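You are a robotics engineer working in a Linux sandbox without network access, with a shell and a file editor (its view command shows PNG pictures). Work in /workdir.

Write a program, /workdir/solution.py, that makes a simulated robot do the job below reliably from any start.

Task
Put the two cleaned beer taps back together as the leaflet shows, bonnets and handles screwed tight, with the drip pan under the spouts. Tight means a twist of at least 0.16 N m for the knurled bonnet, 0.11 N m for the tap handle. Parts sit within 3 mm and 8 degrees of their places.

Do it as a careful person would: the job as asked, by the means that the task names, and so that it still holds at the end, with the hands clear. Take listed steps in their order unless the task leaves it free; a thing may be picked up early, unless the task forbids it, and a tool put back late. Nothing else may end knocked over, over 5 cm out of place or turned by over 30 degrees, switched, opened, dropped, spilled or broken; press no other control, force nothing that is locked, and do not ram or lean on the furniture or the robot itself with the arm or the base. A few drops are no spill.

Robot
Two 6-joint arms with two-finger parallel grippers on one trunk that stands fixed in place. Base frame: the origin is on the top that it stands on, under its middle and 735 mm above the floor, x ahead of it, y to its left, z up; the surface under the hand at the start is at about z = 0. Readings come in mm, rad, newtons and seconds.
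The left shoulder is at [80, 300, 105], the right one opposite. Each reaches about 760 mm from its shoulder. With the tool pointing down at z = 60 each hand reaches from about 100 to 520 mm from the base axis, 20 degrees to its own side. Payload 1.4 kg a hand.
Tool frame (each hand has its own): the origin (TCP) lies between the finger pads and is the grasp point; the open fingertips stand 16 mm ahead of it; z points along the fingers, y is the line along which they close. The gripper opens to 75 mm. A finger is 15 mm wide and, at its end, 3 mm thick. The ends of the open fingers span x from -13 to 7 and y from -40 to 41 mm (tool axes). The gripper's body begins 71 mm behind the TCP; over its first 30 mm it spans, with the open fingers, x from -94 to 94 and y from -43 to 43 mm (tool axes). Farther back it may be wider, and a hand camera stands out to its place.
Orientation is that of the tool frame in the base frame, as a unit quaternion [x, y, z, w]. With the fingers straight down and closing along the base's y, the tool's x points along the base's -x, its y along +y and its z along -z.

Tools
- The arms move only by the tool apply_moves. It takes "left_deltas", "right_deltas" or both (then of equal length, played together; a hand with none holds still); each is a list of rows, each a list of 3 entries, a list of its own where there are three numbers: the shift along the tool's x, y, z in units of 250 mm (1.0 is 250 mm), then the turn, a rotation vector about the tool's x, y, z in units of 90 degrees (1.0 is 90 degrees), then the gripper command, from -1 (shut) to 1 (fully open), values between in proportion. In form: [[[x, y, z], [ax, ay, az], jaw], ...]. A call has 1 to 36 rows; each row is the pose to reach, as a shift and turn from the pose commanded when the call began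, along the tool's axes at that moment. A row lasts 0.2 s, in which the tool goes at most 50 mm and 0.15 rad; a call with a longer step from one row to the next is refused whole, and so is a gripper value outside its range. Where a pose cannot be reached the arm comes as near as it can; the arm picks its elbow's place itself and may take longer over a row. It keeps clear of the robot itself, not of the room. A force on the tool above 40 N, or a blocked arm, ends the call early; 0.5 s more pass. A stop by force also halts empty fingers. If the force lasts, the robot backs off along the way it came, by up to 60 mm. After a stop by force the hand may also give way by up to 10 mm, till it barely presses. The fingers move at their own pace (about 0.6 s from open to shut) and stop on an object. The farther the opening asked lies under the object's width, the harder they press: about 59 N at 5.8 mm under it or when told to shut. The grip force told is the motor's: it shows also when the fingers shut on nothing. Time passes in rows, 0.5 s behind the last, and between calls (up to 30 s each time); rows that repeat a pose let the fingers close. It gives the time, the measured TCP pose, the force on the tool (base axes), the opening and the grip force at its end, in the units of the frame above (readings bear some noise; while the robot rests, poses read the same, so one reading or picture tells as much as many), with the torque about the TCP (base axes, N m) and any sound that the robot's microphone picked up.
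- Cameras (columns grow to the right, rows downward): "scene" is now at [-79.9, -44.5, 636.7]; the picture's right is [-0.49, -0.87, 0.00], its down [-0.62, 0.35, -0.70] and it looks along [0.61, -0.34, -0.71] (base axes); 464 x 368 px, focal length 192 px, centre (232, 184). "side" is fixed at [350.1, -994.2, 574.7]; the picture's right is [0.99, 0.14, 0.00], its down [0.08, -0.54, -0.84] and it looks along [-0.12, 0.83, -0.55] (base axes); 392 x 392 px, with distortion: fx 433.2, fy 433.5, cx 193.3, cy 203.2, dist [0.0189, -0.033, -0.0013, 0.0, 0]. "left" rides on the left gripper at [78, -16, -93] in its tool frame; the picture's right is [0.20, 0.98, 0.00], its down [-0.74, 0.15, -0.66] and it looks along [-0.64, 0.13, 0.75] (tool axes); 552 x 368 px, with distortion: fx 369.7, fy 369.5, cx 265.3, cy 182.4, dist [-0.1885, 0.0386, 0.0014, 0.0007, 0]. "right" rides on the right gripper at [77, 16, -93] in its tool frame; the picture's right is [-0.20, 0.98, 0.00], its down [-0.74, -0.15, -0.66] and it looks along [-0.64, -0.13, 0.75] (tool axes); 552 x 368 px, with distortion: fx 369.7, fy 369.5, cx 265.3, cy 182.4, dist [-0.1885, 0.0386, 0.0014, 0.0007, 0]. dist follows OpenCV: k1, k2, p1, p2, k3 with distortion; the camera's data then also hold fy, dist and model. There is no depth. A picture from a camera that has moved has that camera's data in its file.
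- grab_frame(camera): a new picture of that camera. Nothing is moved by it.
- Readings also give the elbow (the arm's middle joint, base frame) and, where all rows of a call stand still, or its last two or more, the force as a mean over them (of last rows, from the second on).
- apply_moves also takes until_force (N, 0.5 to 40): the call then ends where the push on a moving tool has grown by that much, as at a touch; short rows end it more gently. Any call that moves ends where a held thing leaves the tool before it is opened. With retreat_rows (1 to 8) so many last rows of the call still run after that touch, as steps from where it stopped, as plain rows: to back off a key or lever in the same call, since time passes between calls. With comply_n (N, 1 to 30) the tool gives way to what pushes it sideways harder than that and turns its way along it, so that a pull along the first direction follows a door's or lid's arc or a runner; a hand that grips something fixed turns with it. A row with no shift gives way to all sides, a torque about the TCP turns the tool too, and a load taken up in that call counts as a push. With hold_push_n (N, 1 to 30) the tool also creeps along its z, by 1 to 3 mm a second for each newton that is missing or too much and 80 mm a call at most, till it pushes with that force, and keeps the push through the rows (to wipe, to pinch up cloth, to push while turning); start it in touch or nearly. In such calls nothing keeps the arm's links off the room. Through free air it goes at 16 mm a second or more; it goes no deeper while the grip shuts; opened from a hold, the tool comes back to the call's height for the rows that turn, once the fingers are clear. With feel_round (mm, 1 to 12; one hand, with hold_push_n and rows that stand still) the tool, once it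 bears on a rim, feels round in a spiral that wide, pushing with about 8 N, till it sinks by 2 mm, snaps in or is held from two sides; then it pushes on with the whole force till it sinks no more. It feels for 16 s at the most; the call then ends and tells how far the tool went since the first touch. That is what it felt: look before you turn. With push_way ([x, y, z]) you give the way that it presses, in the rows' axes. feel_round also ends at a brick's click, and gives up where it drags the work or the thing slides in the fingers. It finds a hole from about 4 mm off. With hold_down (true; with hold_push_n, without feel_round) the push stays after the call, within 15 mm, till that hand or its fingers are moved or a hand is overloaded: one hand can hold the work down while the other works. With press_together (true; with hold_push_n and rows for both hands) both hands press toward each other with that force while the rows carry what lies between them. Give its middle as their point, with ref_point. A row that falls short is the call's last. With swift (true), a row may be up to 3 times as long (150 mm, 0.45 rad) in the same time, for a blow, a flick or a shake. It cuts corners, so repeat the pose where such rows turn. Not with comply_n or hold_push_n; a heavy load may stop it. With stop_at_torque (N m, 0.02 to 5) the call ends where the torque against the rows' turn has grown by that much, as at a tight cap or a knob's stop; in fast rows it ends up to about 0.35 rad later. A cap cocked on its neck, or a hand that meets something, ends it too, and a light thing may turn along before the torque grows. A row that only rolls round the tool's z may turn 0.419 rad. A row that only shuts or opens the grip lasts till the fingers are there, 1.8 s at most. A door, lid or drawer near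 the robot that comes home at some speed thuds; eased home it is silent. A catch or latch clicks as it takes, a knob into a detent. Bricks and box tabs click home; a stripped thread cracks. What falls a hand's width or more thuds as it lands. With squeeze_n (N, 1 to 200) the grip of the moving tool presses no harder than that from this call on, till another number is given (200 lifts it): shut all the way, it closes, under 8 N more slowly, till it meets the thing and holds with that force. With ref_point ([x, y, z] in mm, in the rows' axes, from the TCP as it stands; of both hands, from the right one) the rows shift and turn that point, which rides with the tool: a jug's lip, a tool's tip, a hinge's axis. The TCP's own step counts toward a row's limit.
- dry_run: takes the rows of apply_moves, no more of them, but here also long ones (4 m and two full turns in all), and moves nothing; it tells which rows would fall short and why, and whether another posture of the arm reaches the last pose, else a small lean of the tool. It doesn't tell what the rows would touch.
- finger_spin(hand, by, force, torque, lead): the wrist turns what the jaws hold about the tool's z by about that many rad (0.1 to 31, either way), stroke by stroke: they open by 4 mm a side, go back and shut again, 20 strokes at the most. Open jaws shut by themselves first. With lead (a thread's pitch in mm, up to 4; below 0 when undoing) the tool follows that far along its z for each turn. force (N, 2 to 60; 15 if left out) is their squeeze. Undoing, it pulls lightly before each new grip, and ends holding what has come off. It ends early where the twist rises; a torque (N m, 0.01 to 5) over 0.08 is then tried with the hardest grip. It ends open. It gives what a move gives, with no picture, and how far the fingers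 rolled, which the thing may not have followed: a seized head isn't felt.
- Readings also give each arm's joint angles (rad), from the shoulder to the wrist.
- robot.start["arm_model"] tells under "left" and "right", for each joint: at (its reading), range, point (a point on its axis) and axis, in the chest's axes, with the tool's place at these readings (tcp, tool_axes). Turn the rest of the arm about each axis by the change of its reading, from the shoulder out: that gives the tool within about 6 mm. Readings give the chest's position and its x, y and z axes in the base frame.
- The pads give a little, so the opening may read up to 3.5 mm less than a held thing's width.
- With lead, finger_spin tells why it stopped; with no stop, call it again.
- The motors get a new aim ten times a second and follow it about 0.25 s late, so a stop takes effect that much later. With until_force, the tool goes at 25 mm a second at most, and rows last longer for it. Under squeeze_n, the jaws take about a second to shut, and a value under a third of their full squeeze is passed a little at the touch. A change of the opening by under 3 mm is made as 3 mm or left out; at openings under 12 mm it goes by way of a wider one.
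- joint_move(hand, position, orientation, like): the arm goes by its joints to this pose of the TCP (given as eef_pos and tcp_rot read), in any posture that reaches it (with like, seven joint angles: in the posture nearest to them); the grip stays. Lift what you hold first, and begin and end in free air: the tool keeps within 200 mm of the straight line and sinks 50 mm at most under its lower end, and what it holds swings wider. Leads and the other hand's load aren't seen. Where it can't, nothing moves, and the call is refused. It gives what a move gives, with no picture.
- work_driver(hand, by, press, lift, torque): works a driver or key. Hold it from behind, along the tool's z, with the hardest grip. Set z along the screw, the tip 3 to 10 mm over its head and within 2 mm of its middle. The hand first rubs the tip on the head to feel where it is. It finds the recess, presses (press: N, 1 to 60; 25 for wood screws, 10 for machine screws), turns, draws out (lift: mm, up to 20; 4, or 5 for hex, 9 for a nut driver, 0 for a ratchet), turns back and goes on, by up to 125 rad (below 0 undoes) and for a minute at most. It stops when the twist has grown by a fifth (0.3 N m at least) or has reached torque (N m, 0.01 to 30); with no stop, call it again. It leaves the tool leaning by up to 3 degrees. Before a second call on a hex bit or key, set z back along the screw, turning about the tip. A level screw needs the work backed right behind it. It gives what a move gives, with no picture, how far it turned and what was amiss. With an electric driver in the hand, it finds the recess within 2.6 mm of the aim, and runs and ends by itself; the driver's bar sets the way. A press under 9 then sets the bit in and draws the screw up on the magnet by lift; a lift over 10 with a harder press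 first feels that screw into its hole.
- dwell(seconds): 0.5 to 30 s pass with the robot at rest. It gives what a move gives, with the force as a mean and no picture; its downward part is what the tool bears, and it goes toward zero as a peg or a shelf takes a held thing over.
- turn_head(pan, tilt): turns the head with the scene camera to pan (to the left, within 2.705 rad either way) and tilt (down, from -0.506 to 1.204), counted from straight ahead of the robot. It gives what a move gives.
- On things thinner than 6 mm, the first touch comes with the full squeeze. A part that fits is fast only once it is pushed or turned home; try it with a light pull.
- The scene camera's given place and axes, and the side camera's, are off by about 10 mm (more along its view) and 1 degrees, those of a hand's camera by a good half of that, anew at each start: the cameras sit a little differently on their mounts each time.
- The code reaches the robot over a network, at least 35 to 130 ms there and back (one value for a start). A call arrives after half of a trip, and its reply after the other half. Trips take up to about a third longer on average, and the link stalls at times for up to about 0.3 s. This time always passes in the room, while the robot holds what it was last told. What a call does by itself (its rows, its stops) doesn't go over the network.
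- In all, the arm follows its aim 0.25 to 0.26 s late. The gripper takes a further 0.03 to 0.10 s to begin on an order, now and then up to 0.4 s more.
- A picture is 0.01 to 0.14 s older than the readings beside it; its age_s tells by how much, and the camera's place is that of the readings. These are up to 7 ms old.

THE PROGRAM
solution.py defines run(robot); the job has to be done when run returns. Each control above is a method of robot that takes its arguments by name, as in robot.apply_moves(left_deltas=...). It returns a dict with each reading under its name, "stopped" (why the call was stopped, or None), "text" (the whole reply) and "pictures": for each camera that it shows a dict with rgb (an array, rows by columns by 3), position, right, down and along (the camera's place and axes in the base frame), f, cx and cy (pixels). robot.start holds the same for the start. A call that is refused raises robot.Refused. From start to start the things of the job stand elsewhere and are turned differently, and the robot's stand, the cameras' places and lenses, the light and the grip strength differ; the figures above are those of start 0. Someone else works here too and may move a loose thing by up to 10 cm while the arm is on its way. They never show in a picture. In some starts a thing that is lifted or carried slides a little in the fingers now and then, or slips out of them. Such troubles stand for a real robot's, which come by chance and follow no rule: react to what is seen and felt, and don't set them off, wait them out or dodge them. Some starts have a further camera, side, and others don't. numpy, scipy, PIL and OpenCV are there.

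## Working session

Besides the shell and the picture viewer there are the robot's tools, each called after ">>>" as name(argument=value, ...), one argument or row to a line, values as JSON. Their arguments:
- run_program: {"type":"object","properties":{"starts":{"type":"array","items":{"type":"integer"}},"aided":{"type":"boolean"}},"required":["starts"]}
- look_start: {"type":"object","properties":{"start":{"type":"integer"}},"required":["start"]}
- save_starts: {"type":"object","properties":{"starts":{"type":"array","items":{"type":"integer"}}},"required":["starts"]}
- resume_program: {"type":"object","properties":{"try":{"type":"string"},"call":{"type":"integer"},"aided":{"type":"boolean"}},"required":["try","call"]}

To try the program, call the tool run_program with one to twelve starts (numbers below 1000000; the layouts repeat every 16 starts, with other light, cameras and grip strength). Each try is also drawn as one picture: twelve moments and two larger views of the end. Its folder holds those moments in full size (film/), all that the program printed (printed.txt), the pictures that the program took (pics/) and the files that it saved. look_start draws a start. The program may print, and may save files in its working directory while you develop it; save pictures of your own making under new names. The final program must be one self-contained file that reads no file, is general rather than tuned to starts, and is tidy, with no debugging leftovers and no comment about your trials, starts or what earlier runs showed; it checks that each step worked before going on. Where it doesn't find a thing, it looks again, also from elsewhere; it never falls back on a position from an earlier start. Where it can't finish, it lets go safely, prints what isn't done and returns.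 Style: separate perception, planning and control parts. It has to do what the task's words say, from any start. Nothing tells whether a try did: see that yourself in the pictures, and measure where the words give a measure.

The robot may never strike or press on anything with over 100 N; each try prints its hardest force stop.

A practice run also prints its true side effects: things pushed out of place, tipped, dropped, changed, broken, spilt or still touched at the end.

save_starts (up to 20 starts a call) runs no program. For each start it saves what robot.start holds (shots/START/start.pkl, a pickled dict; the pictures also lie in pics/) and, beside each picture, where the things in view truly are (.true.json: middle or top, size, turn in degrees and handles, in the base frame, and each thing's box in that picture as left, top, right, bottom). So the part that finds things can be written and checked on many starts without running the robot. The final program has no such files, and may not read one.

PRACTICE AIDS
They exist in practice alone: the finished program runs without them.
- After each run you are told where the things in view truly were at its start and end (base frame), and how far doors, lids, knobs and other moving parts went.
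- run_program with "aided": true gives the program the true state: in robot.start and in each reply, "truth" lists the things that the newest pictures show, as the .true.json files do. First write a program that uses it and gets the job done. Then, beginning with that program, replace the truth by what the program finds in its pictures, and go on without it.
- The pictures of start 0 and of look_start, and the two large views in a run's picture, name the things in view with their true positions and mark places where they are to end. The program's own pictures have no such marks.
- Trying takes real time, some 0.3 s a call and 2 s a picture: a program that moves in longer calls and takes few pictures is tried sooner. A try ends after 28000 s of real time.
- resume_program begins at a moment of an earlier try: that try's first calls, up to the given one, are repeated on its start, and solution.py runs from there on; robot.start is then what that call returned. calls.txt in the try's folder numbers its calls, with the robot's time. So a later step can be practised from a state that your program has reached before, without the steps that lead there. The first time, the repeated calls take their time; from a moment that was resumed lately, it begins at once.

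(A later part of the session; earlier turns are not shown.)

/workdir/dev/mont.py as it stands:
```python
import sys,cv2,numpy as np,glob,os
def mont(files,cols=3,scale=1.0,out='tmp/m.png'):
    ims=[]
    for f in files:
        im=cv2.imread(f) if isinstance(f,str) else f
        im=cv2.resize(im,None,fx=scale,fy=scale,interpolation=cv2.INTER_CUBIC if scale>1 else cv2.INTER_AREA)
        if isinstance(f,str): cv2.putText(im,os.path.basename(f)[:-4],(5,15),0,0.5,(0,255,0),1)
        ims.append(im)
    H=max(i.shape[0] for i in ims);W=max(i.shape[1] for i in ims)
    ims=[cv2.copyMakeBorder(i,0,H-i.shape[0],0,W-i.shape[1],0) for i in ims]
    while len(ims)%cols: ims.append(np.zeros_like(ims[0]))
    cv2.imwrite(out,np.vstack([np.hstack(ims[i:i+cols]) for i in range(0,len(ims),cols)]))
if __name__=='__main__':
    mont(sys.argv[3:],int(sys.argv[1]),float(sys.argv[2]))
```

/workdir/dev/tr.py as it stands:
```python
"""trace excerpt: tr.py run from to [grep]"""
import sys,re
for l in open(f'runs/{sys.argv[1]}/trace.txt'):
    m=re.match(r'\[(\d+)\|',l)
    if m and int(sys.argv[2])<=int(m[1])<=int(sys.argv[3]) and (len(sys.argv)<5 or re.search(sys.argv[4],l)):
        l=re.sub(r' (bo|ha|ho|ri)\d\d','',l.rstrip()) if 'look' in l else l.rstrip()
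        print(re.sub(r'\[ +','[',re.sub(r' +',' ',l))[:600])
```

```bash
cd /workdir && cat src/70_steps.py src/80_job.py
```

```text
# ======================================================================================
# The steps of the leaflet
# ======================================================================================

PAN_TILT, PAN_LAID, PAN_PLACE = np.radians(25), -68.0, -48.3
TURNS = np.array([0.0, 0.5, -0.5, 1.0, -1.0])
ASIDES = np.array([(0, 0, 0), (0, 0, 0), (0, 0.6, 0), (0, -0.6, 0), (1, 0, 0), (-1, 0, 0), (0, 1.2, 0), (0, -1.2, 0)])

# The thread's lead, the part's height when it is home, the least twist in N m, and the turn in rad that is more than enough.
Thread = namedtuple("Thread", "lead home twist turn")
THREADS = {"bonnet": Thread(1.5, 123.6, 0.16, 36), "handle": Thread(1.25, 160.2, 0.11, 40)}
TWIST_MARGIN = 0.2


def on_axis(worker, side, height):
    return worker.stand.point(NECK_X, side * NECK_Y, height)


def in_stand(worker, thing):
    return inverse(worker.stand.pose) @ thing.pose


def lay_pan(worker):
    """Lays the pan on the front of the plate, tilted so that the hand keeps clear of the spouts."""
    def laid(shift):
        frame = pose((PAN_LAID, 0, PLATE_TOP + (PAN_LAID + 85) * np.tan(PAN_TILT) + 0.5), rotation([0, -PAN_TILT, 0]))
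        options = [worker.stand.pose @ shifted(frame, shift) @ upright(0, yaw) @ inverse(worker.held.pose) for yaw in (np.pi / 2, -np.pi / 2)]
        return max(options, key=lambda tool: -tool[:3, 0] @ worker.stand.pose[:3, 1])

    pan = worker.find("pan")[0]
    bearing = worker.plan.bearing(pan.position)
    along = wrapped(heading(pan.pose) - bearing, np.pi)
    worker.take(pan, 0, bearing + np.array([along, along - np.copysign(np.pi, along)]), 1.0)
    worker.rise(30)
    worker.look()
    worker.travel(laid((-45, 0, 22)), pace=15)
    worker.look()
    worker.settle(laid((-18, 0, 7)), TIP, 1.5, 2.5)
    worker.look()
    worker.glide(laid((0, 0, 4)))
    worker.look()
    worker.trim(TIP, carry(laid((0, 0, 1)), TIP), 1.0, 1.5, 2)
    frame = worker.stand.pose @ upright((PAN_LAID, 0, PLATE_TOP), np.pi / 2)
    worker.fitted["pan"] = worker.let_go(frame, (4, 4, 2, 0.03, 0.03, 0.04), worker.stand)
    worker.rise(22)


def shove(worker, facing, start, end):
    """Pushes with the ends of the shut fingers from one point to another. All is given in the stand's frame."""
    axes = rotation([0, -PAN_TILT, 0]) @ tool_pose(0, facing, 0)[:3, :3]

    def at(point):
        return worker.stand.pose @ pose(point - axes @ TIP, axes)

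    way, aim, aloft = unit(end - start), end, start - 32 * axes[:, 2]
    worker.travel(at(aloft))
    worker.look()
    worker.glide(at(start), 3)
    worker.settle(at(start), TIP, 1.0, 1.0)
    for _ in range(4):
        worker.glide(at(aim), 1.5)
        lack = (end - carry(inverse(worker.stand.pose) @ worker.tool(), TIP)) @ way
        if lack < 0.7:
            break
        aim = aim + way * min(lack, 4)
    worker.slide(at(end - 8 * way))
    worker.slide(at(end - 8 * way - 32 * axes[:, 2]))


def sight(worker):
    """A new view, with the camera's pose in the stand's frame."""
    view = worker.look()
    return view, inverse(worker.stand.pose) @ worker.world.camera(view)


def measure_pan(worker):
    """The pose of the laid pan in the stand's frame, seen from both sides."""
    pan = worker.fitted["pan"]
    worker.world.loosen(pan, (6, 3, 2, 0.03, 0.02, 0.04))
    for distance in (112, 130):
        sights = []
        for across in (-20, 20):
            worker.travel(worker.stand.pose @ by_tip((-distance, across, 85), 0, np.radians(10)), 0)
            sights.append(sight(worker))
        fit = pan_on_stand(sights)
        if fit.score > 0.45:
            worker.world.remove(pan)
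            pan.pose = worker.stand.pose @ fit.pose
            worker.world.add(pan, (0.5, 0.5, 0.3, 0.005, 0.005, 0.01), worker.stand)
            return fit.pose
    worker.miss(pan)


def push_pan(worker):
    """Pushes the pan to the middle between the rails and back under the spouts."""
    for slack in np.arange(1.3, 2.4, 0.15):
        frame = measure_pan(worker)
        x, y, z = frame[:3, 3]
        if abs(y) > slack + 0.3 or z > PLATE_TOP + 2:
            side = np.sign(y)
            end = np.array([x - 8, side * (PAN_SIZE[0] / 2 + 6.5), PLATE_TOP + 14])
            shove(worker, side * np.pi / 2, end + [0, y + side * 7, 0], end)
        elif x < PAN_PLACE - slack or abs(wrapped(heading(frame) - np.pi / 2, np.pi)) > 0.05:
            end = np.array([PAN_PLACE - PAN_SIZE[1] / 2 - 2.6, 0, PLATE_TOP + 8])
            shove(worker, np.pi / 2, end + [x - PAN_PLACE - 8, 0, 0], end)
        else:
            return
        worker.world.loosen(worker.stand, (0.5, 0.5, 0, 0, 0, 0.003), worker.fitted.values())
    raise Trouble("the pan did not get to its place")


def take_for_tap(worker, kind, side, highest, wish):
    """Takes a round part, leaning the tool as it must to hold the part at the highest level. Returns the tool's pose there."""
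    plan, top = worker.plan, on_axis(worker, side, highest + max(GRIPS[kind].height, 0))
    pitch = plan.least_pitch(lambda pitch: [by_tip(top, plan.bearing(top), pitch)], np.radians(wish))
    part = worker.nearest(kind, top)
    worker.take(part, pitch, plan.bearing(part.position) + TURNS, 0.45 if kind in ("seal", "ring") else 0.7)
    worker.rise(20)
    worker.look()
    return tool_pose(top, plan.bearing(top), pitch)


def come_over(worker, place, rise):
    """Carries the load to just above its place, with a look on the way."""
    worker.travel(shifted(place(), UP * (rise + 15) - 35 * level(worker.plan.bearing(place()[:3, 3]))))
    worker.look()
    worker.travel(shifted(place(), UP * rise), pace=10)
    worker.look()


def insert(worker, place, spot, clear, across, depth, wobbly=None):
    """Sinks a spot of the load by this depth past the pose place(), trying again a little aside while it meets a rim."""
    for aside in ASIDES:
        def aim():
            return shifted(place(), aside)

        if wobbly:
            worker.world.loosen(wobbly, (0, 0, 0, 0.015, 0.015, 0))
        worker.line_up(aim, spot, (clear, 5), across)
        mouth = carry(place(), worker.held.point(z=spot))[2]
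        worker.lower(spot, mouth - 4)
        worker.glide(shifted(aim(), -UP * depth), 0.7)
        worker.look()
        if worker.height_of(spot) < mouth - 3.5:
            return
        clear = 9
        worker.glide(shifted(place(), UP * clear))
        worker.look()
    raise Trouble(f"the {worker.taken_from.kind} does not go in")


def leave_on_tap(worker, side, height, spread):
    """Lets the load go; it should come to rest at this height."""
    part = worker.let_go(upright(on_axis(worker, side, height)), (0.3, 0.3, spread, 0.02, 0.02, 1e-3), worker.stand)
    worker.fitted[part.kind, side] = part
    return part


def sights_of_tap(worker, side):
    """Looks at the neck of a tap from one side after another."""
    worker.rise(8)
    for turn in (0, 0.45 * side, -0.3 * side):
        yaw = worker.plan.bearing(on_axis(worker, side, 0)) + turn
        worker.travel(by_tip(on_axis(worker, side, NECK_TOP + 40) - 35 * level(yaw), yaw, np.radians(12)), 50)
        yield sight(worker)


def inspect(worker, part, side):
    """Makes sure that a part shows where it was left on a tap."""
    if not any(part.shows() for _ in sights_of_tap(worker, side)):
        worker.miss(part)


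def put_seal(worker, side):
    tool = take_for_tap(worker, "seal", side, NECK_TOP + 10, 4)

    def over_rim(tool):
        return (carry(tool, TIP) - on_axis(worker, side, NECK_TOP))[2]

    def place():
        flush = holding(worker.held, tool, on_axis(worker, side, NECK_TOP))
        return shifted(flush, UP * max(0, 1 - over_rim(flush)))

    come_over(worker, place, 12)
    worker.line_up(place, 0, (6, 3), 0.35)
    worker.dip(TIP, over_rim(worker.tool()))
    leave_on_tap(worker, side, SOCKET_FLOOR, 0.3)


def seat_seal(worker, side):
    """Makes sure that the seal lies on the floor of the socket; one that hangs askew is poked down with the shut fingers."""
    def poking(depth):
        return by_tip(on_axis(worker, side, NECK_TOP - depth), worker.plan.bearing(on_axis(worker, side, 0)) + turn, np.radians(12))

    for turn in (0, 0.8, -0.8):
        state = next(filter(None, (seal_in_socket(*each, side) for each in sights_of_tap(worker, side))), None)
        if state == "seated":
            return
        if state is None:
            worker.miss(worker.fitted["seal", side])
        worker.travel(poking(-15), 0)
        worker.look()
        worker.settle(poking(-5), TIP, 0.6, 1.5)
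        worker.glide(poking(9))
        worker.glide(poking(-8))
    raise Trouble("the seal hangs askew in its socket")


def take_lever(worker, side, pitch):
    """Takes a lever with its tongue along the fingers' blades, as the slot will need it."""
    lever, yaws = worker.nearest("lever", on_axis(worker, side, 0)), [heading(worker.stand.pose)]
    for _ in range(3):
        worker.take(lever, pitch, yaws)
        trials, scores = np.radians(np.arange(-90, 90, 3)), 0
        for rise in (18, 8, 8):
            worker.rise(rise)
            scores = scores + tongue_scores(worker.look(), worker.held, trials)
        worker.held.kind, worker.held.pose = "keyed lever", worker.held.pose @ upright(0, trials[scores.argmax()])
        turn = wrapped(heading(worker.tool() @ worker.held.pose) - heading(worker.tool()), np.pi)
        if abs(turn) < 0.4:
            return
        tip = lever.point(z=GRIPS["lever"].height)
        yaw, *yaws = worker.plan.change_of_grip(tip, turn, pitch, Room(worker.world.things, GRIPS["lever"].opening))
        worker.taken_with = by_tip(tip, yaw, pitch)
        lever = worker.put_back()
    raise Trouble("the lever's tongue could not be turned along the slot")


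def put_lever(worker, side):
    plan, slot = worker.plan, heading(worker.stand.pose)
    pitch = plan.least_pitch(lambda pitch: [by_tip(on_axis(worker, side, NECK_TOP + 40), slot + turn, pitch) for turn in (-0.45, 0, 0.45)], np.radians(8))

    def place():
        tool = holding(worker.held, tool_pose(0, slot, pitch), on_axis(worker, side, SOCKET_FLOOR - LEVER_FOOT))
        frame = tool @ worker.held.pose
        return turned(tool, frame[:3, 3], UP * wrapped(heading(worker.stand.pose) - heading(frame), np.pi))

    take_lever(worker, side, pitch)
    come_over(worker, place, 26)
    insert(worker, place, LEVER_FOOT, 20, 0.3, SOCKET_FLOOR - LEVER_FOOT - BALL_IN_TAP)
    inspect(worker, leave_on_tap(worker, side, BALL_IN_TAP, 0.5), side)


def pass_over_stem(worker, tool, side, spot, clear, across):
    """Brings the hole at a spot of the load over the end of the lever's stem, from this far above."""
    lever = worker.fitted["lever", side]

    def place():
        return holding(worker.held, tool, lever.point(z=LEVER_TOP) - UP * spot)

    worker.world.loosen(lever, (0, 0, 0, 0.025, 0.025, 0))
    come_over(worker, place, clear + 5)
    insert(worker, place, spot, clear, across, BALL_IN_TAP + LEVER_TOP - HANDLE_ON_THREAD, lever)
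    worker.world.loosen(lever, (0, 0, 0, 0.015, 0.015, 0))


def put_ring(worker, side):
    tool = take_for_tap(worker, "ring", side, BALL_IN_TAP + LEVER_TOP + 14, 8)
    pass_over_stem(worker, tool, side, 0, 8, 0.4)
    worker.glide(holding(worker.held, tool, on_axis(worker, side, NECK_TOP + 8)), 1.5)
    worker.look()
    inspect(worker, leave_on_tap(worker, side, RING_IN_TAP, 0.6), side)


def put_bonnet(worker, side):
    tool = take_for_tap(worker, "bonnet", side, BALL_IN_TAP + LEVER_TOP + 12, 8)

    def place():
        return holding(worker.held, tool, on_axis(worker, side, NECK_TOP - 1))

    pass_over_stem(worker, tool, side, BONNET_CEILING, 22, 0.6)
    insert(worker, place, 0, 8, 0.4, NECK_TOP - BONNET_ON_THREAD)
    leave_on_tap(worker, side, BONNET_ON_THREAD, 1)


def put_handle(worker, side):
    tool = take_for_tap(worker, "handle", side, BALL_IN_TAP + LEVER_TOP + 16, 20)
    pass_over_stem(worker, tool, side, 0, 8, 0.4)
    leave_on_tap(worker, side, HANDLE_ON_THREAD, 1.5)


def screw_tight(kind, worker, side):
    """Turns a part down its thread stroke by stroke, until the twist has grown well beyond what is asked."""
    part, thread, grip, servo = worker.fitted[kind, side], THREADS[kind], GRIPS[kind], worker.servo

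    def tip():
        return on_axis(worker, side, in_stand(worker, part)[2, 3] + grip.height)

    others = [thing for thing in worker.world.things if thing is not worker.stand and thing not in near(worker.world.things, tip(), 30)]
    pitch, last, first = worker.plan.widest_stroke(tip(), Room(others, grip.opening))
    yaw, twists, growth = worker.plan.bearing(tip()), [], 0.0
    worker.travel(by_tip(tip(), yaw, pitch), grip.opening, 10)
    for _ in range(int(thread.turn / (first - last)) + 1):
        worker.world.loosen(part, (0, 0, 0.5, 0.005, 0.005, 0))
        worker.look()
        if np.linalg.norm(tip() - carry(worker.tool(), TIP)) > 2.5:
            servo.shake_to(worker.reach(by_tip(tip(), yaw, pitch), servo.joints), rows=8)
        spot, force = tip(), None
        while yaw - last > 0.04 and growth < thread.twist + TWIST_MARGIN:
            seated = growth > 0.09
            if force != (2 if seated else 1) * grip.force:
                force = (2 if seated else 1) * grip.force
                servo.grip(0, force)
            angle = min(0.025 if seated else 0.47, yaw - last)
            sink = UP * thread.lead * angle / (2 * np.pi)
            worker.swing(by_tip(spot, yaw, pitch), spot, -angle, sink[2])
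            yaw, spot = yaw - angle, spot - sink
            twists.append(servo.reading("torque")[2])
            growth = twists[-1] - min(np.median(twists), 0.22)
        if growth >= thread.twist + TWIST_MARGIN:
            break
        servo.grip(grip.opening)
        worker.swing(by_tip(spot, yaw, pitch), spot, first - yaw)
        yaw = first
    else:
        raise Trouble(f"the {kind} did not get tight")
    servo.rest()
    servo.grip(grip.opening)
    worker.world.loosen(part, (0, 0, 0.5, 0.005, 0.005, 0))
    worker.look()
    worker.rise(grip.clear / 2)
    if in_stand(worker, part)[2, 3] > thread.home + 1.5:
        raise Trouble(f"the {kind} is stuck before it is home")
# ======================================================================================
# The job
# ======================================================================================

MOST_TRIES = 5
TAPS = {"right": -1, "left": 1}


def leaflet():
    """The tasks in their order: a name, the key of the part, and the steps that put it in place and finish it."""
    tasks = [("drip pan", "pan", lay_pan, push_pan)]
    steps = (("seal", put_seal, seat_seal), ("lever", put_lever, None), ("ring", put_ring, None),
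             ("bonnet", put_bonnet, partial(screw_tight, "bonnet")), ("handle", put_handle, partial(screw_tight, "handle")))
    for (kind, put, finish), (tap, side) in product(steps, TAPS.items()):
        tasks.append((f"{kind} of the {tap} tap", (kind, side), partial(put, side=side), finish and partial(finish, side=side)))
    return tasks


def carry_out(worker, key, put, finish):
    """Does one task, beginning anew after trouble."""
    for tries_left in reversed(range(MOST_TRIES)):
        try:
            if key not in worker.fitted:
                put(worker)
            if finish:
                finish(worker)
            return
        except Trouble:
            if not tries_left:
                raise
            worker.recover()


def withdraw(worker):
    """Leaves the hand empty and well away from the taps."""
    try:
        worker.recover()
        worker.travel(worker.plan.outlook(worker.plan.bearing(worker.stand.position) - 0.5, 200, 200, 20), FULL_OPENING)
    except (Trouble, worker.servo.robot.Refused) as trouble:
        worker.servo.grip(FULL_OPENING)
        print(f"The hand could not withdraw: {trouble}.")


def run(robot):
    tasks, worker = leaflet(), None
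    try:
        worker = Worker(robot)
        worker.survey()
        while tasks:
            carry_out(worker, *tasks[0][1:])
            tasks.pop(0)
        print("Both taps are put together and the drip pan is in place.")
    except (Trouble, robot.Refused) as trouble:
        print(f"Stopped because {trouble}. Not done: {', '.join(task[0] for task in tasks)}.")
    if worker:
        withdraw(worker)
```

```bash
cd /workdir && cat dev/harness.py dev/noscrew.py; ls dev; ls runs | tail -40
```

```text
# ---- dev harness
import pickle,time,sys,traceback
np.set_printoptions(precision=1,suppress=True,linewidth=200)
class Rec:
    def __init__(s,robot):
        s._r=robot; s.start=robot.start; s.Refused=robot.Refused; s.n=0; s.log=[]; s.clock=0; s.truth=None
    def __getattr__(s,n):
        if n.startswith('_'): raise AttributeError(n)
        f=getattr(s._r,n)
        def g(**kw):
            s.n+=1; r=f(**kw); s.clock=r.get('clock',s.clock); s.truth=r.get('truth',s.truth)
            if n not in ('grab_frame','dry_run'):
                if r['stopped'] or any(not l.startswith(('left_','right','chest','head','clock')) for l in r['text'].strip().split('\n')): say('!!',n,[l for l in r['text'].split('\n') if not l.startswith(('left_','right','chest','head','clock'))])
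            if n=='grab_frame':
                d=dict(r['pictures'][kw['camera']]); d['rgb']=cv2.imencode('.png',np.asarray(d['rgb']))[1]; pickle.dump(d,open(f'pic{s.n:04d}.pkl','wb'))
            s.log.append((s.n,n,{k:v for k,v in r.items() if k!='pictures' and not k.startswith('left')}))
            return r
        return g
    def __getstate__(s): return dict(n=s.n)
REC=None; TRACE=open('trace.txt','w'); NV=[0]
def say(*a):
    print(f'[{REC.n}|{REC.clock:.0f}]',*a,file=TRACE,flush=True)
def save_view(w,view,tag=''):
    pic=view.picture; cam=w.world.camera(view); NV[0]+=1
    d=dict(joints=view.joints,sense=view.sense,lens=(pic.focal,pic.centre,pic.distortion),cam=cam,mount=w.arm.mount,tool=w.arm.forward(view.joints,view.sense)[0],opening=w.servo.opening,
           things=[(t.kind,t.pose) for t in w.world.things],held=getattr(w,'held',None) and (w.held.kind,w.held.pose),n=REC.n,tag=tag)
    pickle.dump(d,open(f'view{REC.n:04d}.pkl','wb'))
_look=Worker.look
def look(w,*a,**k):
    before=w.tool(); v=_look(w,*a,**k); e=twist_between(before,w.tool())*[1,1,1,1e3,1e3,1e3]
    h=getattr(w,'held',None)
    say('look',w.tool()[:3,3],'corr',e,' '.join(f'{t.kind[:2]}{t.match*100:.0f}' for t in w.world.things if t.seen>=10 and (t.kind not in('holder',) and (t.match<.6 or t.kind=='stand' or np.linalg.norm((t.position-w.tool()[:3,3])[:2])<60))),*(['held',h.position,np.degrees(h.pose[:3,2]),round(h.match,2),h.seen] if h else []))
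    save_view(w,v); return v
Worker.look=look
def checkpoint(w,name):
    pickle.dump(w.__dict__ and dump_state(w),open(f'ck_{name}.pkl','wb')); say('CHECKPOINT',name,'call',REC.n)
def dump_state(o,memo=None):
    memo={} if memo is None else memo
    if id(o) in memo: return memo[id(o)]
    if isinstance(o,Rec): return ('@robot',)
    if type(o).__name__ in globals() and isinstance(globals()[type(o).__name__],type) and hasattr(o,'__dict__') and type(o).__module__==Rec.__module__:
        r=memo[id(o)]={'@class':type(o).__name__}; r.update({k:dump_state(v,memo) for k,v in o.__dict__.items()}); return r
    if isinstance(o,list): return [dump_state(v,memo) for v in o]
    if isinstance(o,dict): return {k:dump_state(v,memo) for k,v in o.items() if k!='pictures'}
    return o
def load_state(o,memo=None):
    memo={} if memo is None else memo
    if id(o) in memo: return memo[id(o)]
    if isinstance(o,tuple) and len(o)==1 and o[0]=='@robot': return REC
    if isinstance(o,dict) and '@class' in o:
        r=memo[id(o)]=object.__new__(globals()[o['@class']]); r.__dict__.update({k:load_state(v,memo) for k,v in o.items() if k!='@class'}); return r
    if isinstance(o,list): return [load_state(v,memo) for v in o]
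    if isinstance(o,dict): return {k:load_state(v,memo) for k,v in o.items()}
    return o
def restore(run,name):
    return load_state(pickle.load(open(f'/workdir/runs/{run}/ck_{name}.pkl','rb')))
def sync(w): w.servo._take(REC.start); w.servo.rest()
def st(w,tag,*names):
    S=w.servo; say(tag,'lag',(S.command-S.joints)*1e3,'F',S.reading('ft_force'),'T',np.round(S.reading('torque'),2).tolist(),'tip',carry(inverse(w.stand.pose)@w.tool(),TIP),'yaw',round(np.degrees(wrapped(heading(w.tool())+np.pi)),1),tru(*names))
real_run=run
def main(robot): real_run(robot)
def run(robot):
    global REC
    REC=Rec(robot); t0=time.time(); pickle.dump(dict(robot.start),open('start.pkl','wb'))
    try: main(REC)
    except Exception: say(traceback.format_exc()); print(traceback.format_exc()[-900:])
    finally: pickle.dump(REC.log,open('log.pkl','wb')); print('real',round(time.time()-t0),'cpu',round(time.process_time()),'calls',REC.n)
def _wrap(cls,name,after):
    f=getattr(cls,name)
    def g(s,*a,**k):
        n=REC.n; r=f(s,*a,**k); after(s,REC.n-n,*a,**k); return r
    setattr(cls,name,g)
_wrap(Worker,'trim',lambda w,n,point,goal,*a,**k: say('trim',n,np.round(goal-carry(w.tool(),point),2).tolist()))
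_wrap(Worker,'glide',lambda w,n,tool,*a,**k: say('glide err',twist_between(w.tool(),tool)*[1,1,1,1e3,1e3,1e3],'F',w.servo.reading('ft_force')))
_wrap(Worker,'dip',lambda w,n,point,depth,*a,**k: say('dip',depth,'at',carry(inverse(w.stand.pose)@w.tool(),point),'F',w.servo.reading('ft_force')))
_wrap(Servo,'grip',lambda s,n,*a,**k: say('grip',a,s.opening,s.reading('finger_force')))
_wrap(Servo,'shake_to',lambda s,n,target,chosen=1.0,*a,**k: say('  shake',np.round((target-s.joints)*1e3,1)*chosen,'sag',s.sag*1e3))
_wrap(Worker,'slide',lambda w,n,tool,*a,**k: say('slide err',twist_between(w.tool(),tool)*[1,1,1,1e3,1e3,1e3],'F',w.servo.reading('ft_force')))
def rel(w,t): f=inverse(w.stand.pose)@t.pose; return t.kind,f[:3,3],np.degrees([heading(f),f[0,2],f[1,2]]),round(t.match,2)
def by_y(w,kind,high=False): return sorted([t for t in w.world.of_kind(kind) if (t.position[2]>100)==high],key=lambda t:t.position[1])
def tru(*names):
    return [(t['name'].split()[-1],t['centre'],t['yaw'],t['tilt'],t['foot_top_z']) for t in REC.truth or [] if t['name'].split()[-1] in names and (t['centre'][2]>100 or 'pan' in t['name'])]

def _tinit(s,m): Exception.__init__(s,m); say('TROUBLE',m,' <- '+' '.join(f.name for f in traceback.extract_stack()[-6:-1]))
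Trouble.__init__=_tinit
_carry_out=carry_out
def carry_out(w,key,put,finish):
    name=key if isinstance(key,str) else f'{key[0]}{key[1]}'
    checkpoint(w,name)
    def fin(w): checkpoint(w,name+'f'); finish(w)
    _carry_out(w,key,put,finish and fin); k=key if isinstance(key,str) else key[0]
    say('DONE',name,*rel(w,w.fitted[key]),tru(k))
def go_on(w,first,last=None):
    names=[t[1] if isinstance(t[1],str) else f'{t[1][0]}{t[1][1]}' for t in leaflet()]
    try:
        for t in leaflet()[names.index(first):None if last is None else names.index(last)+1]: carry_out(w,*t[1:])
    except Trouble as e: print('stopped',e)
    if last is None: withdraw(w)
    else: checkpoint(w,'end')
_wrap(Worker,'swing',lambda w,n,start,pivot,angle,*a,**k: say('swing',round(angle,2),'T',round(w.servo.reading('torque')[2],2),'off',pivot-carry(w.tool(),TIP)))
_wrap(Worker,'survey',lambda w,n: say('SURVEY',[(t.kind,t.position.round().astype(int).tolist(),t.sightings) for t in w.world.things]))
_wrap(Worker,'let_go',lambda w,n,*a,**k: say('let go',tru(w.taken_from.kind)))
_inspect=inspect
def inspect(w,part,*a,**k):
    _inspect(w,part,*a,**k); say('inspect True',*rel(w,part),part.seen,tru(part.kind))
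_sis=seal_in_socket
def seal_in_socket(*a):
    r=_sis(*a); say('seal state',r,tru('seal')); return r
_pos=pan_on_stand
def pan_on_stand(*a):
    r=_pos(*a); say('pan fit',r.pose[:3,3],round(r.score,2),tru('pan')); return r
_shove=shove
def shove(w,axes,start,end):
    say('shove',start,end,*rel(w,w.fitted['pan']),tru('pan')); _shove(w,axes,start,end)

def screw_tight(kind,worker,side): worker.rise(GRIPS[kind].clear/2)
S.py
an1.py
an2.py
an3.py
bench.py
bench2.py
build.py
e1.py
e2.py
e3.py
e4.py
e5.py
e6.py
e7.py
e8.py
e9.py
ed.py
ev.py
exp1.py
f1.py
f2.py
f3.py
fake.py
g1.py
g2.py
g3.py
g4.py
g5.py
h1.py
harness.py
ins.py
ins2.py
insp.py
jumps.py
kin.py
lib0.py
mont.py
noscrew.py
p1.py
p2.py
p3.py
pan1.py
pan2.py
rec.py
replay.py
s1.py
seqs.py
shape.py
slid.py
sv.py
t.sh
t1.py
t2.py
t3.py
t4.py
tong.py
tong2.py
tong3.py
tr.py
tv.py
tw.py
v0.py
view.py
yaw1.py
yaw2.py
023_start6
024_start11
024_start13
024_start14
024_start15
024_start16
024_start17
024_start18
024_start3
024_start4
024_start7
024_start8
024_start9
025_start14
026_start19
026_start20
026_start22
026_start24
026_start27
026_start29
026_start30
027_start21
027_start26
027_start28
027_start42
027_start44
027_start46
027_start58
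027_start60
028_start28
028_start31
028_start32
028_start33
028_start34
028_start35
028_start36
028_start39
028_start40
028_start46
028_start60
```

```bash
cd /workdir && cp -r src tmp/src_028 && cat dev/sv.py dev/tv.py dev/replay.py dev/h1.py dev/build.py dev/ed.py dev/ev.py dev/t.sh
```

```text
"""show saved views: sv.py run cols scale idx[,idx..] [crop x0,y0,x1,y1 in flipped px] [plain]"""
from S import *
import glob
def load(run,n):
    d=pickle.load(open(f'runs/{run}/view{n:04d}.pkl','rb')); f,c,k=d['lens']
    if 'jpg' not in d: d['jpg']=pickle.load(open(f'runs/{run}/pic{n:04d}.pkl','rb'))['rgb']
    d['pic']=Picture(dict(rgb=cv2.imdecode(d['jpg'],1),f=f[0],fy=f[1],cx=c[0],cy=c[1],dist=k,right=d['cam'][:3,0],down=d['cam'][:3,1],along=d['cam'][:3,2],position=d['cam'][:3,3])); return d
def views(run): return [int(f[-8:-4]) for f in sorted(glob.glob(f'runs/{run}/view*.pkl'))]
def show(run,n,s,crop=None,plain=False):
    d=load(run,n); pic=d['pic']; cov=silhouette(pic,d['mount'],finger_hulls(d['opening']),1); th=list(d['things'])
    if d['held']: th.append((d['held'][0],d['cam']@inverse(d['mount'])@d['held'][1]))
    o=outline_of(pic,d['cam'],th,cov,spacing=5); im=overlay(pic,[] if plain else o.pixels,s,True,[(255,0,255) if d['held'] and k==len(th)-1 else (0,255,0) for k in o.owners],.75)
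    if crop=='tip':
        u=pic.size-1-pic.project(d['mount'],np.array([0,0,18.])); crop=[u[0]-90,u[1]-70,u[0]+90,u[1]+80]
    if crop=='tall':
        u=pic.size-1-pic.project(d['mount'],np.array([0,0,18.])); crop=[u[0]-90,68,u[0]+90,368]
    if crop: c=(np.array(crop)*s).astype(int); im=im[max(c[1],0):c[3],max(c[0],0):c[2]].copy()
    cv2.putText(im,str(n),(5,22),0,.8,(0,255,255),2); return im
if __name__=='__main__':
    run=sys.argv[1]; V=views(run); idx=eval('['+sys.argv[4]+']'); idx=[V[i] if i<0 else i for i in idx]; crop=sys.argv[5] if len(sys.argv)>5 else 'all'
    mont([show(run,n,float(sys.argv[3]),None if crop=='all' else crop if crop in('tip','tall') else eval(crop),len(sys.argv)>6) for n in idx],int(sys.argv[2]),1)
"""truth vs belief for held part and lever, in the stand frame: tv.py run from to"""
from sv import *
CZ={'pan':9,'seal':2,'ring':3,'bonnet':10,'handle':43.5,'lever':13.1,'keyed lever':13.1}
run=sys.argv[1]; L={n:r for n,name,r in pickle.load(open(f'runs/{run}/log.pkl','rb'))}
for n in views(run):
    if int(sys.argv[2])<=n<=int(sys.argv[3]):
        d=pickle.load(open(f'runs/{run}/view{n:04d}.pkl','rb')); S=inverse(d['things'][0][1]); T=L[n].get('truth',[]); st=[t for t in T if t['name']=='tap stand']
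        if not st or not d['held']: continue
        o=np.array(st[0]['centre'])*[1,1,0]+[0,0,9]; H=d['cam']@inverse(d['mount'])@d['held'][1]; s=f'{n}'
        for k,f in [(d['held'][0],H)]+[t for t in d['things'] if t[0]=='lever' and np.linalg.norm((t[1]-H)[:2,3])<15]:
            f=S@f; c=carry(f,UP*CZ[k]); ts=[t for t in T if t['name'].split()[-1]==k.split()[-1]]
            s+=f' | {k} {c.round(1).tolist()} lean {np.degrees(f[:2,2]).round(1).tolist()}'
            if ts: t=min(ts,key=lambda t:np.linalg.norm(t['centre']-o-c)); s+=f" true {(t['centre']-o).tolist()} {t['tilt']} yaw {t['yaw']}"
        print(s.replace('.0,',',').replace('.0]',']'))
"""offline replay of a run's readings and pictures"""
from S import *
import os
class Tape:
    def __init__(s,run):
        s.run=run; s.log=pickle.load(open(f'runs/{run}/log.pkl','rb'))
        p=f'runs/{run}/start.pkl'; s.start=pickle.load(open(p if os.path.exists(p) else f'shots/{run.split("start")[1]}/start.pkl','rb'))
        s.Refused=Exception; s.i=0
    def pic(s,n,cam='right'):
        p=f'runs/{s.run}/pic{n:04d}.pkl'
        if os.path.exists(p):
            d=pickle.load(open(p,'rb')); d['rgb']=cv2.imdecode(d['rgb'],1); return d
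        import glob
        k=[m for m,name,_ in s.log if name=='grab_frame'].index(n); b=sorted(glob.glob(f'runs/{s.run}/pics/*_{cam}.png'))[k+1][:-4]; d=json.load(open(b+'.json')); d['rgb']=cv2.imread(b+'.png')[:,:,::-1]; return d
    def grab_frame(s,camera): return {'pictures':{camera:s.pic(s.n,camera)}}
    def frames(s,w,last=10**9):
        for n,name,r in s.log:
            if n>last: return
            s.n=n
            if name=='grab_frame': yield n
            elif 'right_eef_pos' in r: w.servo._take(r)
def survey(run,verbose=True,last=35):
    t=Tape(run); w=Worker(t); shots=[]; k=0; out=[]
    for n in t.frames(w,last):
        if len(shots)<3:
            shots.append((w.servo.picture('right'),w.servo.opening))
            if len(shots)==3: w.arm.mount=find_mount(shots,w.told_mount)
            continue
        t0=time.time(); b=w.tool(); v=w.look(); t1=time.time()
        if 0<k<14: discover(w.world,v,w.board,PARTS)
        k+=1; out.append(w.stand.match if w.stand.seen>60 else np.nan)
        if verbose: print(n,f'{t1-t0:.2f}',(twist_between(b,w.tool())*[1,1,1,1e3,1e3,1e3]).round(1),w.stand.seen,' '.join(f'{x.kind[:2]}{x.match*100:.0f}' for x in w.world.things if x.seen>=10))
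    return w,out
if __name__=='__main__':
    for run in sys.argv[2:]:
        w,out=survey(run,last=int(sys.argv[1]))
        print({k:(w.arm.errors[s]*np.where(w.arm.spread[s]<.1,1e3,1)).round(1).tolist() for k,s in w.arm.slot.items()})
from sv import *
board=upright((358,-260,0))
for run in ('028_start40','026_start24'):
  for n in (13,15,17,21,23):
    d=load(run,n); v=View(d['pic'],d['joints'],d['sense'],d['mount'],d['opening']); cues=colour_cues(d['pic'],d['cam'],board,v.covered)
    S=d['things'][0][1]; p=carry(S,[-25,160,0]); colour,inside,outside,h=PATTERNS['holder']
    f=lambda c,pts: float(mean_seen(sample(cues[c],d['pic'],d['pic'].project(d['cam'],p+pts),v.covered)).round(2))
    c=[x[:2,3].round() for x in candidates('holder',v,d['cam'],board,cues)]
    m=[fit_shape(d['pic'],lambda fr:outline_of(d['pic'],d['cam'],[('holder',fr)],v.covered,bl),upright(p),p,np.diag([2,2,.1,.002,.002,.002])**2).match.__round__(2) for bl in ([],[('lever',upright(p+UP*BALL_IN_HOLDER))])]
    print(run,n,f(colour,inside),f(colour,outside),f('grey',outside),c,m)
"""concatenate src into a module; usage: build.py out [extra files]"""
import glob,sys
def source(extra=()):
    return ''.join(open(f).read() for f in sorted(glob.glob('/workdir/src/*.py'))+list(extra)).rstrip()+'\n'
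if __name__=='__main__':
    open(sys.argv[1],'w').write(source(sys.argv[2:]))
def edit(p,*pairs):
    s=open(p).read()
    for a,b in pairs:
        assert s.count(a)==1,(p,a,s.count(a)); s=s.replace(a,b)
    open(p,'w').write(s)
def between(p,a,b,new):
    s=open(p).read(); i=s.index(a); j=s.index(b,i) if b else len(s); open(p,'w').write(s[:i]+new+s[j:])
"""per run: troubles, and true moves of things that are not in the hand"""
import pickle,sys,glob,re,numpy as np
def events(d):
    L=pickle.load(open(d+'/log.pkl','rb')); out=[]
    for l in open(d+'/trace.txt'):
        if 'TROUBLE' in l or '!!' in l or 'Traceback' in l:
            m=re.match(r'\[(\d+)\|\d+\] (.*)',l); t=m.group(2).replace('TROUBLE ','T: ').split('  <- ')[0][:130]
            if not out or out[-1][1]!=t: out.append((int(m.group(1)),t))
        if 'DONE pan' in l: out.append((int(l[1:l.index('|')]),'pan '+re.sub(r'\s+',' ',l[l.index('pan pan')+8:]).strip()[:110])) if ', 0, [' not in l else 0
    last={}
    for n,name,r in L:
        for t in r.get('truth',[]):
            k=t.get('id',None) or t['name'].split()[-1]
            if k in('basket','leaflet','bin','board'): continue
            c=np.array(t['centre']); old=last.setdefault(k,[])
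            if not old or min(np.linalg.norm(c-o) for o in old)>4:
                free=np.linalg.norm(c-r['right_eef_pos'])>45 if 'right_eef_pos' in r else False
                if free or (name=='apply_moves' and r['right_opening']<2):
                    if n>36 and not (k=="pan" and c[2]==32): out.append((n,f'{k} at {c.astype(int).tolist()} tilt {t["tilt"]}'))
                    old.append(c)
                elif name=='apply_moves' and r['right_finger_force']<1: old.append(c)
    return sorted(out)
for d in sorted(glob.glob(f'/workdir/runs/{sys.argv[1]}*'),key=lambda d:int(d.split('start')[1])):
    print(d.split('/')[-1],'; '.join(f'[{n}] {t}' for n,t in events(d)))
#!/bin/bash
# t.sh run [from to [regex]]
python /workdir/dev/tr.py $1 ${2:-0} ${3:-99999} "${4:-.}" | grep -v ' shake' | sed -E "s/\.0([],])/\1/g" | cut -c1-${W:-260}
```

```bash
cd /workdir && cat dev/bench2.py dev/tong3.py dev/S.py; grep -n "CHECKPOINT\|TROUBLE" runs/028_start28/trace.txt | head -30
```

```text
"""synthetic slides: the estimate is put back by a slide just before a view"""
from bench import *
def trial(a):
    run,c=a; rng=np.random.default_rng(c[0][0]); h=start(c); k=h.kind; res=[]; import copy
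    for i,(n,(kind,old)) in enumerate(c[:7]):
        v,mount,bl,tool=view_of(run,n)
        if kind!=h.kind:
            x=(inverse(h.pose)@old)[:3,0]; h.kind,h.pose=kind,h.pose@upright(0,np.arctan2(x[1],x[0]))
        g=copy.deepcopy(h); h.observe(v,-tool[2,:3],bl)
        if i:
            d=(-tool[2,:3]*[1,0,1]+[rng.normal(0,.15),0,0])*rng.uniform(1.5,3.5 if k in('seal','ring') else 9); g.pose=shifted(g.pose,-d); g.observe(v,-tool[2,:3],bl)
            res.append((k,run,n,i,d,g.point(z=SPOT.get(k,0))-h.point(z=SPOT.get(k,0)),g.match,[f[0] for f in g.fits]))
    return res
if __name__=='__main__':
    S=[s for s in pickle.load(open('tmp/seqs.pkl','rb')) if s[1][0][1][0] in sys.argv[1].split(',')]
    with Pool(2) as p: R=sum(p.map(trial,S),[])
    for k in sys.argv[1].split(','):
        e=np.array([np.linalg.norm(r[5]) for r in R if r[0]==k]); print(k,len(e),np.percentile(e,[50,80,90,95]),'>1.5:',(e>1.5).sum())
        for r in [r for r in R if r[0]==k and np.linalg.norm(r[5])>1.5][:7]: print('   ',*r[1:4],r[4].round(1),r[5].round(1),round(r[6],2),np.round(r[7],2))
from tong import *
import S
Y=np.radians(np.arange(-30,21,3))
R=[]
for run,seq,out,tr in cases(sys.argv[1:]):
    if abs(tr)>.2 or abs(out[0][1].pose[1,2])>.03: continue
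    r=[np.degrees(tr)]
    for th,hw in ((4.5,5.6),(4.3,5.6),(4.5,5.2)):
        SOLIDS['tongue'][0]=plate([(-hw,-6),(-hw,LEVER_FOOT+2.8),(-hw+1.8,LEVER_FOOT),(hw-1.8,LEVER_FOOT),(hw,LEVER_FOOT+2.8),(hw,-6)],th)
        s=sum(tongue_scores(v,l,Y) for v,l in out); r+=[np.degrees(Y[s.argmax()]-tr),s.max()*33]
    R.append(r)
R=np.array(R); R=R[np.argsort(np.abs(R[:,0]),kind='stable')]
for r in R.T: print(' '.join(f'{x:3.0f}' for x in r),'|',r.mean().round(1))
"""dev: loads src/*.py into this namespace"""
import glob as _g,pickle,sys,time,json,os
for _f in sorted(_g.glob('/workdir/src/*.py')): exec(compile(open(_f).read(),_f,'exec'))
from mont import mont
np.set_printoptions(precision=2,suppress=True,linewidth=200)
def overlay(pic,pixels,s=2,flip=False,cols=None,gamma=1.0):
    im=cv2.resize((255*(pic.rgb[:,:,::-1]/255)**gamma).astype('u1'),None,fx=s,fy=s,interpolation=cv2.INTER_CUBIC)
    for i,v in enumerate(pixels): cv2.circle(im,tuple(((v+.5)*s*4-2).astype(int).tolist()),3,(0,255,0) if cols is None else cols[i],-1,cv2.LINE_AA,2)
    return im[::-1,::-1].copy() if flip else im
19:[35|53] CHECKPOINT pan call 35
43:[58|104] CHECKPOINT panf call 58
61:[75|148] CHECKPOINT seal-1 call 75
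89:[102|198] CHECKPOINT seal-1f call 102
94:[105|200] CHECKPOINT seal1 call 105
125:[134|253] CHECKPOINT seal1f call 134
130:[137|256] CHECKPOINT lever-1 call 137
186:[193|379] TROUBLE the lever is not where it should be  <- carry_out put_lever take_lever take miss
208:[233|421] TROUBLE a lever was not found  <- carry_out put_lever take_lever nearest find
230:[273|461] TROUBLE a lever was not found  <- carry_out put_lever take_lever nearest find
252:[313|500] TROUBLE a lever was not found  <- carry_out put_lever take_lever nearest find
274:[353|540] TROUBLE a lever was not found  <- carry_out put_lever take_lever nearest find
```

```bash
cd /workdir && export PYTHONPATH=$PYTHONPATH:dev && W=190 dev/t.sh 028_start28 137 195 | head -60; python dev/tv.py 028_start28 137 195
```

```text
[137|256] look [327.9 -232.7 191.3] corr [-0.2 -0.4 0.7 -0.9 -1.2 -1.4] st70 pa85 se74
[137|256] seal state seated [('seal', [370, -216, 133], -119, 0, [131, 135]), ('seal', [370, -312, 133], -63, 0, [131, 135])]
[137|256] DONE seal1 seal [-8.4 48.1 121.9] [0.9 -0.2 -0.1] 0.74 [('seal', [370, -216, 133], -119, 0, [131, 135]), ('seal', [370, -312, 133], -63, 0, [131, 135])]
[137|256] CHECKPOINT lever-1 call 137
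[139|263] look [328.8 -425.8 129.7] corr [-0.1 0.1 -0.9 0.9 2.2 0.2] st64 le76
[141|264] look [340. -428.2 87.2] corr [-0.3 -0.3 0.3 -0.8 0.4 -0.7] st67 le69
[142|270] glide err [1.2 0.7 -3.1 1.3 -0.4 1.6] F [-0.8 -0.6 0.1]
[143|270] look [344.9 -429.2 48.6] corr [0.3 -0.6 0.1 -1. -1.6 -1.1] st74 le73
[148|285] trim 5 [-0, 0.03, 0.26]
[149|287] grip (0, 20) 6.7 42.1
[150|287] look [346. -427.8 45.3] corr [0.3 0.3 0.2 0.1 -0.8 0.7] st74 held [1.5 0. 25.7] [-8.8 -0.2 -56.6] 0.76 34
[151|289] slide err [0.6 0.1 3.7 -1.2 -9.1 0.7] F [-0.3 -0.5 -4.9]
[152|289] look [345. -427.8 58.8] corr [-0.4 0.1 -0.8 0.4 2.8 0.6] st76 held [1.6 -0. 25.5] [-8.6 -0.1 -56.6] 0.77 36
[153|291] slide err [-0. -0.1 3.2 -1.6 -2.1 0. ] F [-1.1 1. -4.7]
[154|291] look [345.3 -427.6 63.9] corr [0.2 0. 0.2 -0.3 -0.9 0. ] st75 held [1.6 -0.1 25.4] [-8.5 -0. -56.7] 0.76 36
[155|293] slide err [1. -0.4 3.5 -1.7 -2.1 -0.7] F [0.6 -0.6 -4.2]
[156|293] look [344.3 -427.2 68.4] corr [-0. -0. 0. 0.2 -0. -0.2] st76 held [1.7 -0. 25.3] [-8.5 -0. -56.7] 0.78 36
[158|298] look [347.4 -423.9 91.7] corr [0.1 0.5 0.3 0.3 -0.5 2.9] st75 held [1.6 -0.1 25.4] [-8.4 0.1 -56.7] 0.71 85
[160|304] trim 1 [-0.07, 0.06, -0.09]
[161|306] dip 3.1484531024244475 at [-20.2 -157.5 20.1] F [-2.8 0.8 1. ]
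[162|306] look [348.9 -426.6 63.4] corr [0.7 -0.2 -0.3 0.6 -2. -1.7] st81 held [1.6 -0.1 25.5] [-8.6 0.2 -56.7] 0.67 85
[163|312] dip 18.863119333140357 at [-23.5 -156.2 20. ] F [-3.9 1.9 0.5]
[164|313] grip (30,) 29.7 0.1
[164|313] let go []
[165|316] slide err [0.3 0.1 2. -4. -8.6 0.2] F [-0.6 -0.2 -4.3]
[167|321] look [333. -440.5 128.8] corr [-0.6 -0.4 0.2 -0.3 0.6 -1.5] st68 pa59 le68
[169|322] look [340.4 -428.7 86.5] corr [-0.5 0.4 0.2 0.1 1.5 3.7] st66 le74
[170|328] glide err [0.8 0.8 -0.4 -0.4 -3.1 -0.3] F [-1. 0. -0.1]
[171|328] look [346.6 -431.3 45.8] corr [0.4 -0.6 0. -0.5 -2.6 -0.8] st67 le71
[172|331] trim 1 [-0.17, 0.31, -0.18]
[173|334] grip (0, 20) 6.7 41.0
[174|334] look [347. -429.8 45.2] corr [0. 0.4 -0.3 0.5 0.4 0.3] st65 held [1.8 1.2 25.9] [-11.1 -4.9 -56. ] 0.5 41
[175|336] slide err [0.3 -0.2 2.7 -4. -6.2 0.1] F [0. 0.2 -5.3]
[176|336] look [346.6 -429.6 60.5] corr [-0. -0. 0.1 0.4 -0.5 -0.7] st67 held [7.9 0.6 36.5] [-17.7 -3.9 -54.4] 0.66 73
[177|338] slide err [0.1 -0. 2. -0.9 -4.1 0.5] F [-0.7 -0.4 -4.5]
[178|338] look [346.7 -429.2 66.4] corr [0.2 0.4 -0.1 0.5 -0.2 0.5] st66 held [7.9 0.6 36.5] [-17.6 -4.3 -54.3] 0.65 70
[179|340] slide err [-0.1 0.2 1.1 -0.9 -4.1 0.1] F [-0.5 0.2 -4.3]
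[180|340] look [347. -429.5 73.2] corr [0.2 -0.1 -0.1 -0.6 -0.3 0.1] st66 held [7.9 0.6 36.6] [-17.7 -4.2 -54.3] 0.62 71
[182|348] look [346.5 -423.9 100.6] corr [-0. -0.6 0.3 -1.1 0. -1.7] st79 held [7.9 0.6 36.6] [-17.7 -4.2 -54.3] 0.5 121
[184|354] trim 1 [0.35, -0.75, 0.86]
[185|355] dip 2.196352011776348 at [-21.3 -156.6 17.6] F [-3.1 0.6 -0.7]
[186|355] look [347.1 -423.6 72.7] corr [-0.6 -0.5 -0.4 1.1 1.6 -3.2] st81 held [7.9 0.6 36.6] [-17.7 -4.2 -54.3] 0.5 125
[187|361] dip 16.44254383191632 at [-22.9 -156.9 31.7] F [-6.5 2.9 7.9]
[188|365] glide err [0.4 0.1 -13.3 6.4 18.5 -1. ] F [-1.1 -0.2 6.8]
[189|370] glide err [0.7 0.3 -15.9 9.1 23.7 -3.4] F [-3.5 2.3 7.9]
[190|371] grip (30,) 30.0 0.1
[190|371] let go []
[191|374] slide err [-0.3 0.3 3.6 -1.6 -3.5 -0.2] F [-2.2 0.2 -3.1]
[193|379] look [331.8 -433.9 131.4] corr [0.3 0.8 0.6 -0.4 -2. 3.2] st71 le21
[193|379] TROUBLE the lever is not where it should be <- carry_out put_lever take_lever take miss
[194|381] grip (46,) 46.1 0.1
[195|384] slide err [-0.2 0.3 -0.3 1.3 4.6 -1. ] F [-6.1 3.4 -4.8]
150 | lever [-22.6, -156.6, 32.5] lean [-1.3, -0.6] true [-23, -156, 33] 1 yaw 0.0
152 | lever [-24.3, -156.1, 46.3] lean [-0.8, -0.9] true [-25, -156, 47] 1 yaw 0.0
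154 | lever [-24.3, -156.1, 51.1] lean [-0.8, -0.9] true [-25, -156, 51] 1 yaw 0.0
156 | lever [-25.4, -155.6, 56] lean [-0.7, -0.9] true [-26, -155, 56] 1 yaw 0.0
158 | keyed lever [-22.7, -154.1, 78.9] lean [-0.1, 0] true [-23, -154, 79] 1 yaw -45.0
162 | keyed lever [-20.8, -157.3, 51] lean [-2, 1] true [-21, -157, 51] 2 yaw -46.0
174 | lever [-22.2, -156.3, 32.2] lean [3.7, -3.5] true [-23, -157, 33] 0 yaw -44.0
176 | lever [-24.1, -157.8, 35.6] lean [8.6, 1.3] true [-26, -158, 36] 7 yaw -35.0
178 | lever [-25, -157.7, 41.8] lean [9.1, 0.9] true [-27, -158, 42] 7 yaw -35.0
180 | lever [-25, -157.6, 48.7] lean [9.4, 0.9] true [-27, -158, 49] 6 yaw -35.0
182 | keyed lever [-24.5, -156.8, 75.8] lean [0.6, -0.4] true [-26, -156, 76] 14 yaw -120.0
186 | keyed lever [-22.5, -157.2, 48.3] lean [-1.6, 0.6] true [-24, -156, 48] 16 yaw -120.0
```

```bash
cd /workdir && export PYTHONPATH=$PYTHONPATH:dev && python dev/sv.py 028_start28 5 1.6 171,174,176,180,156 tall
```

```text
(no output)
```

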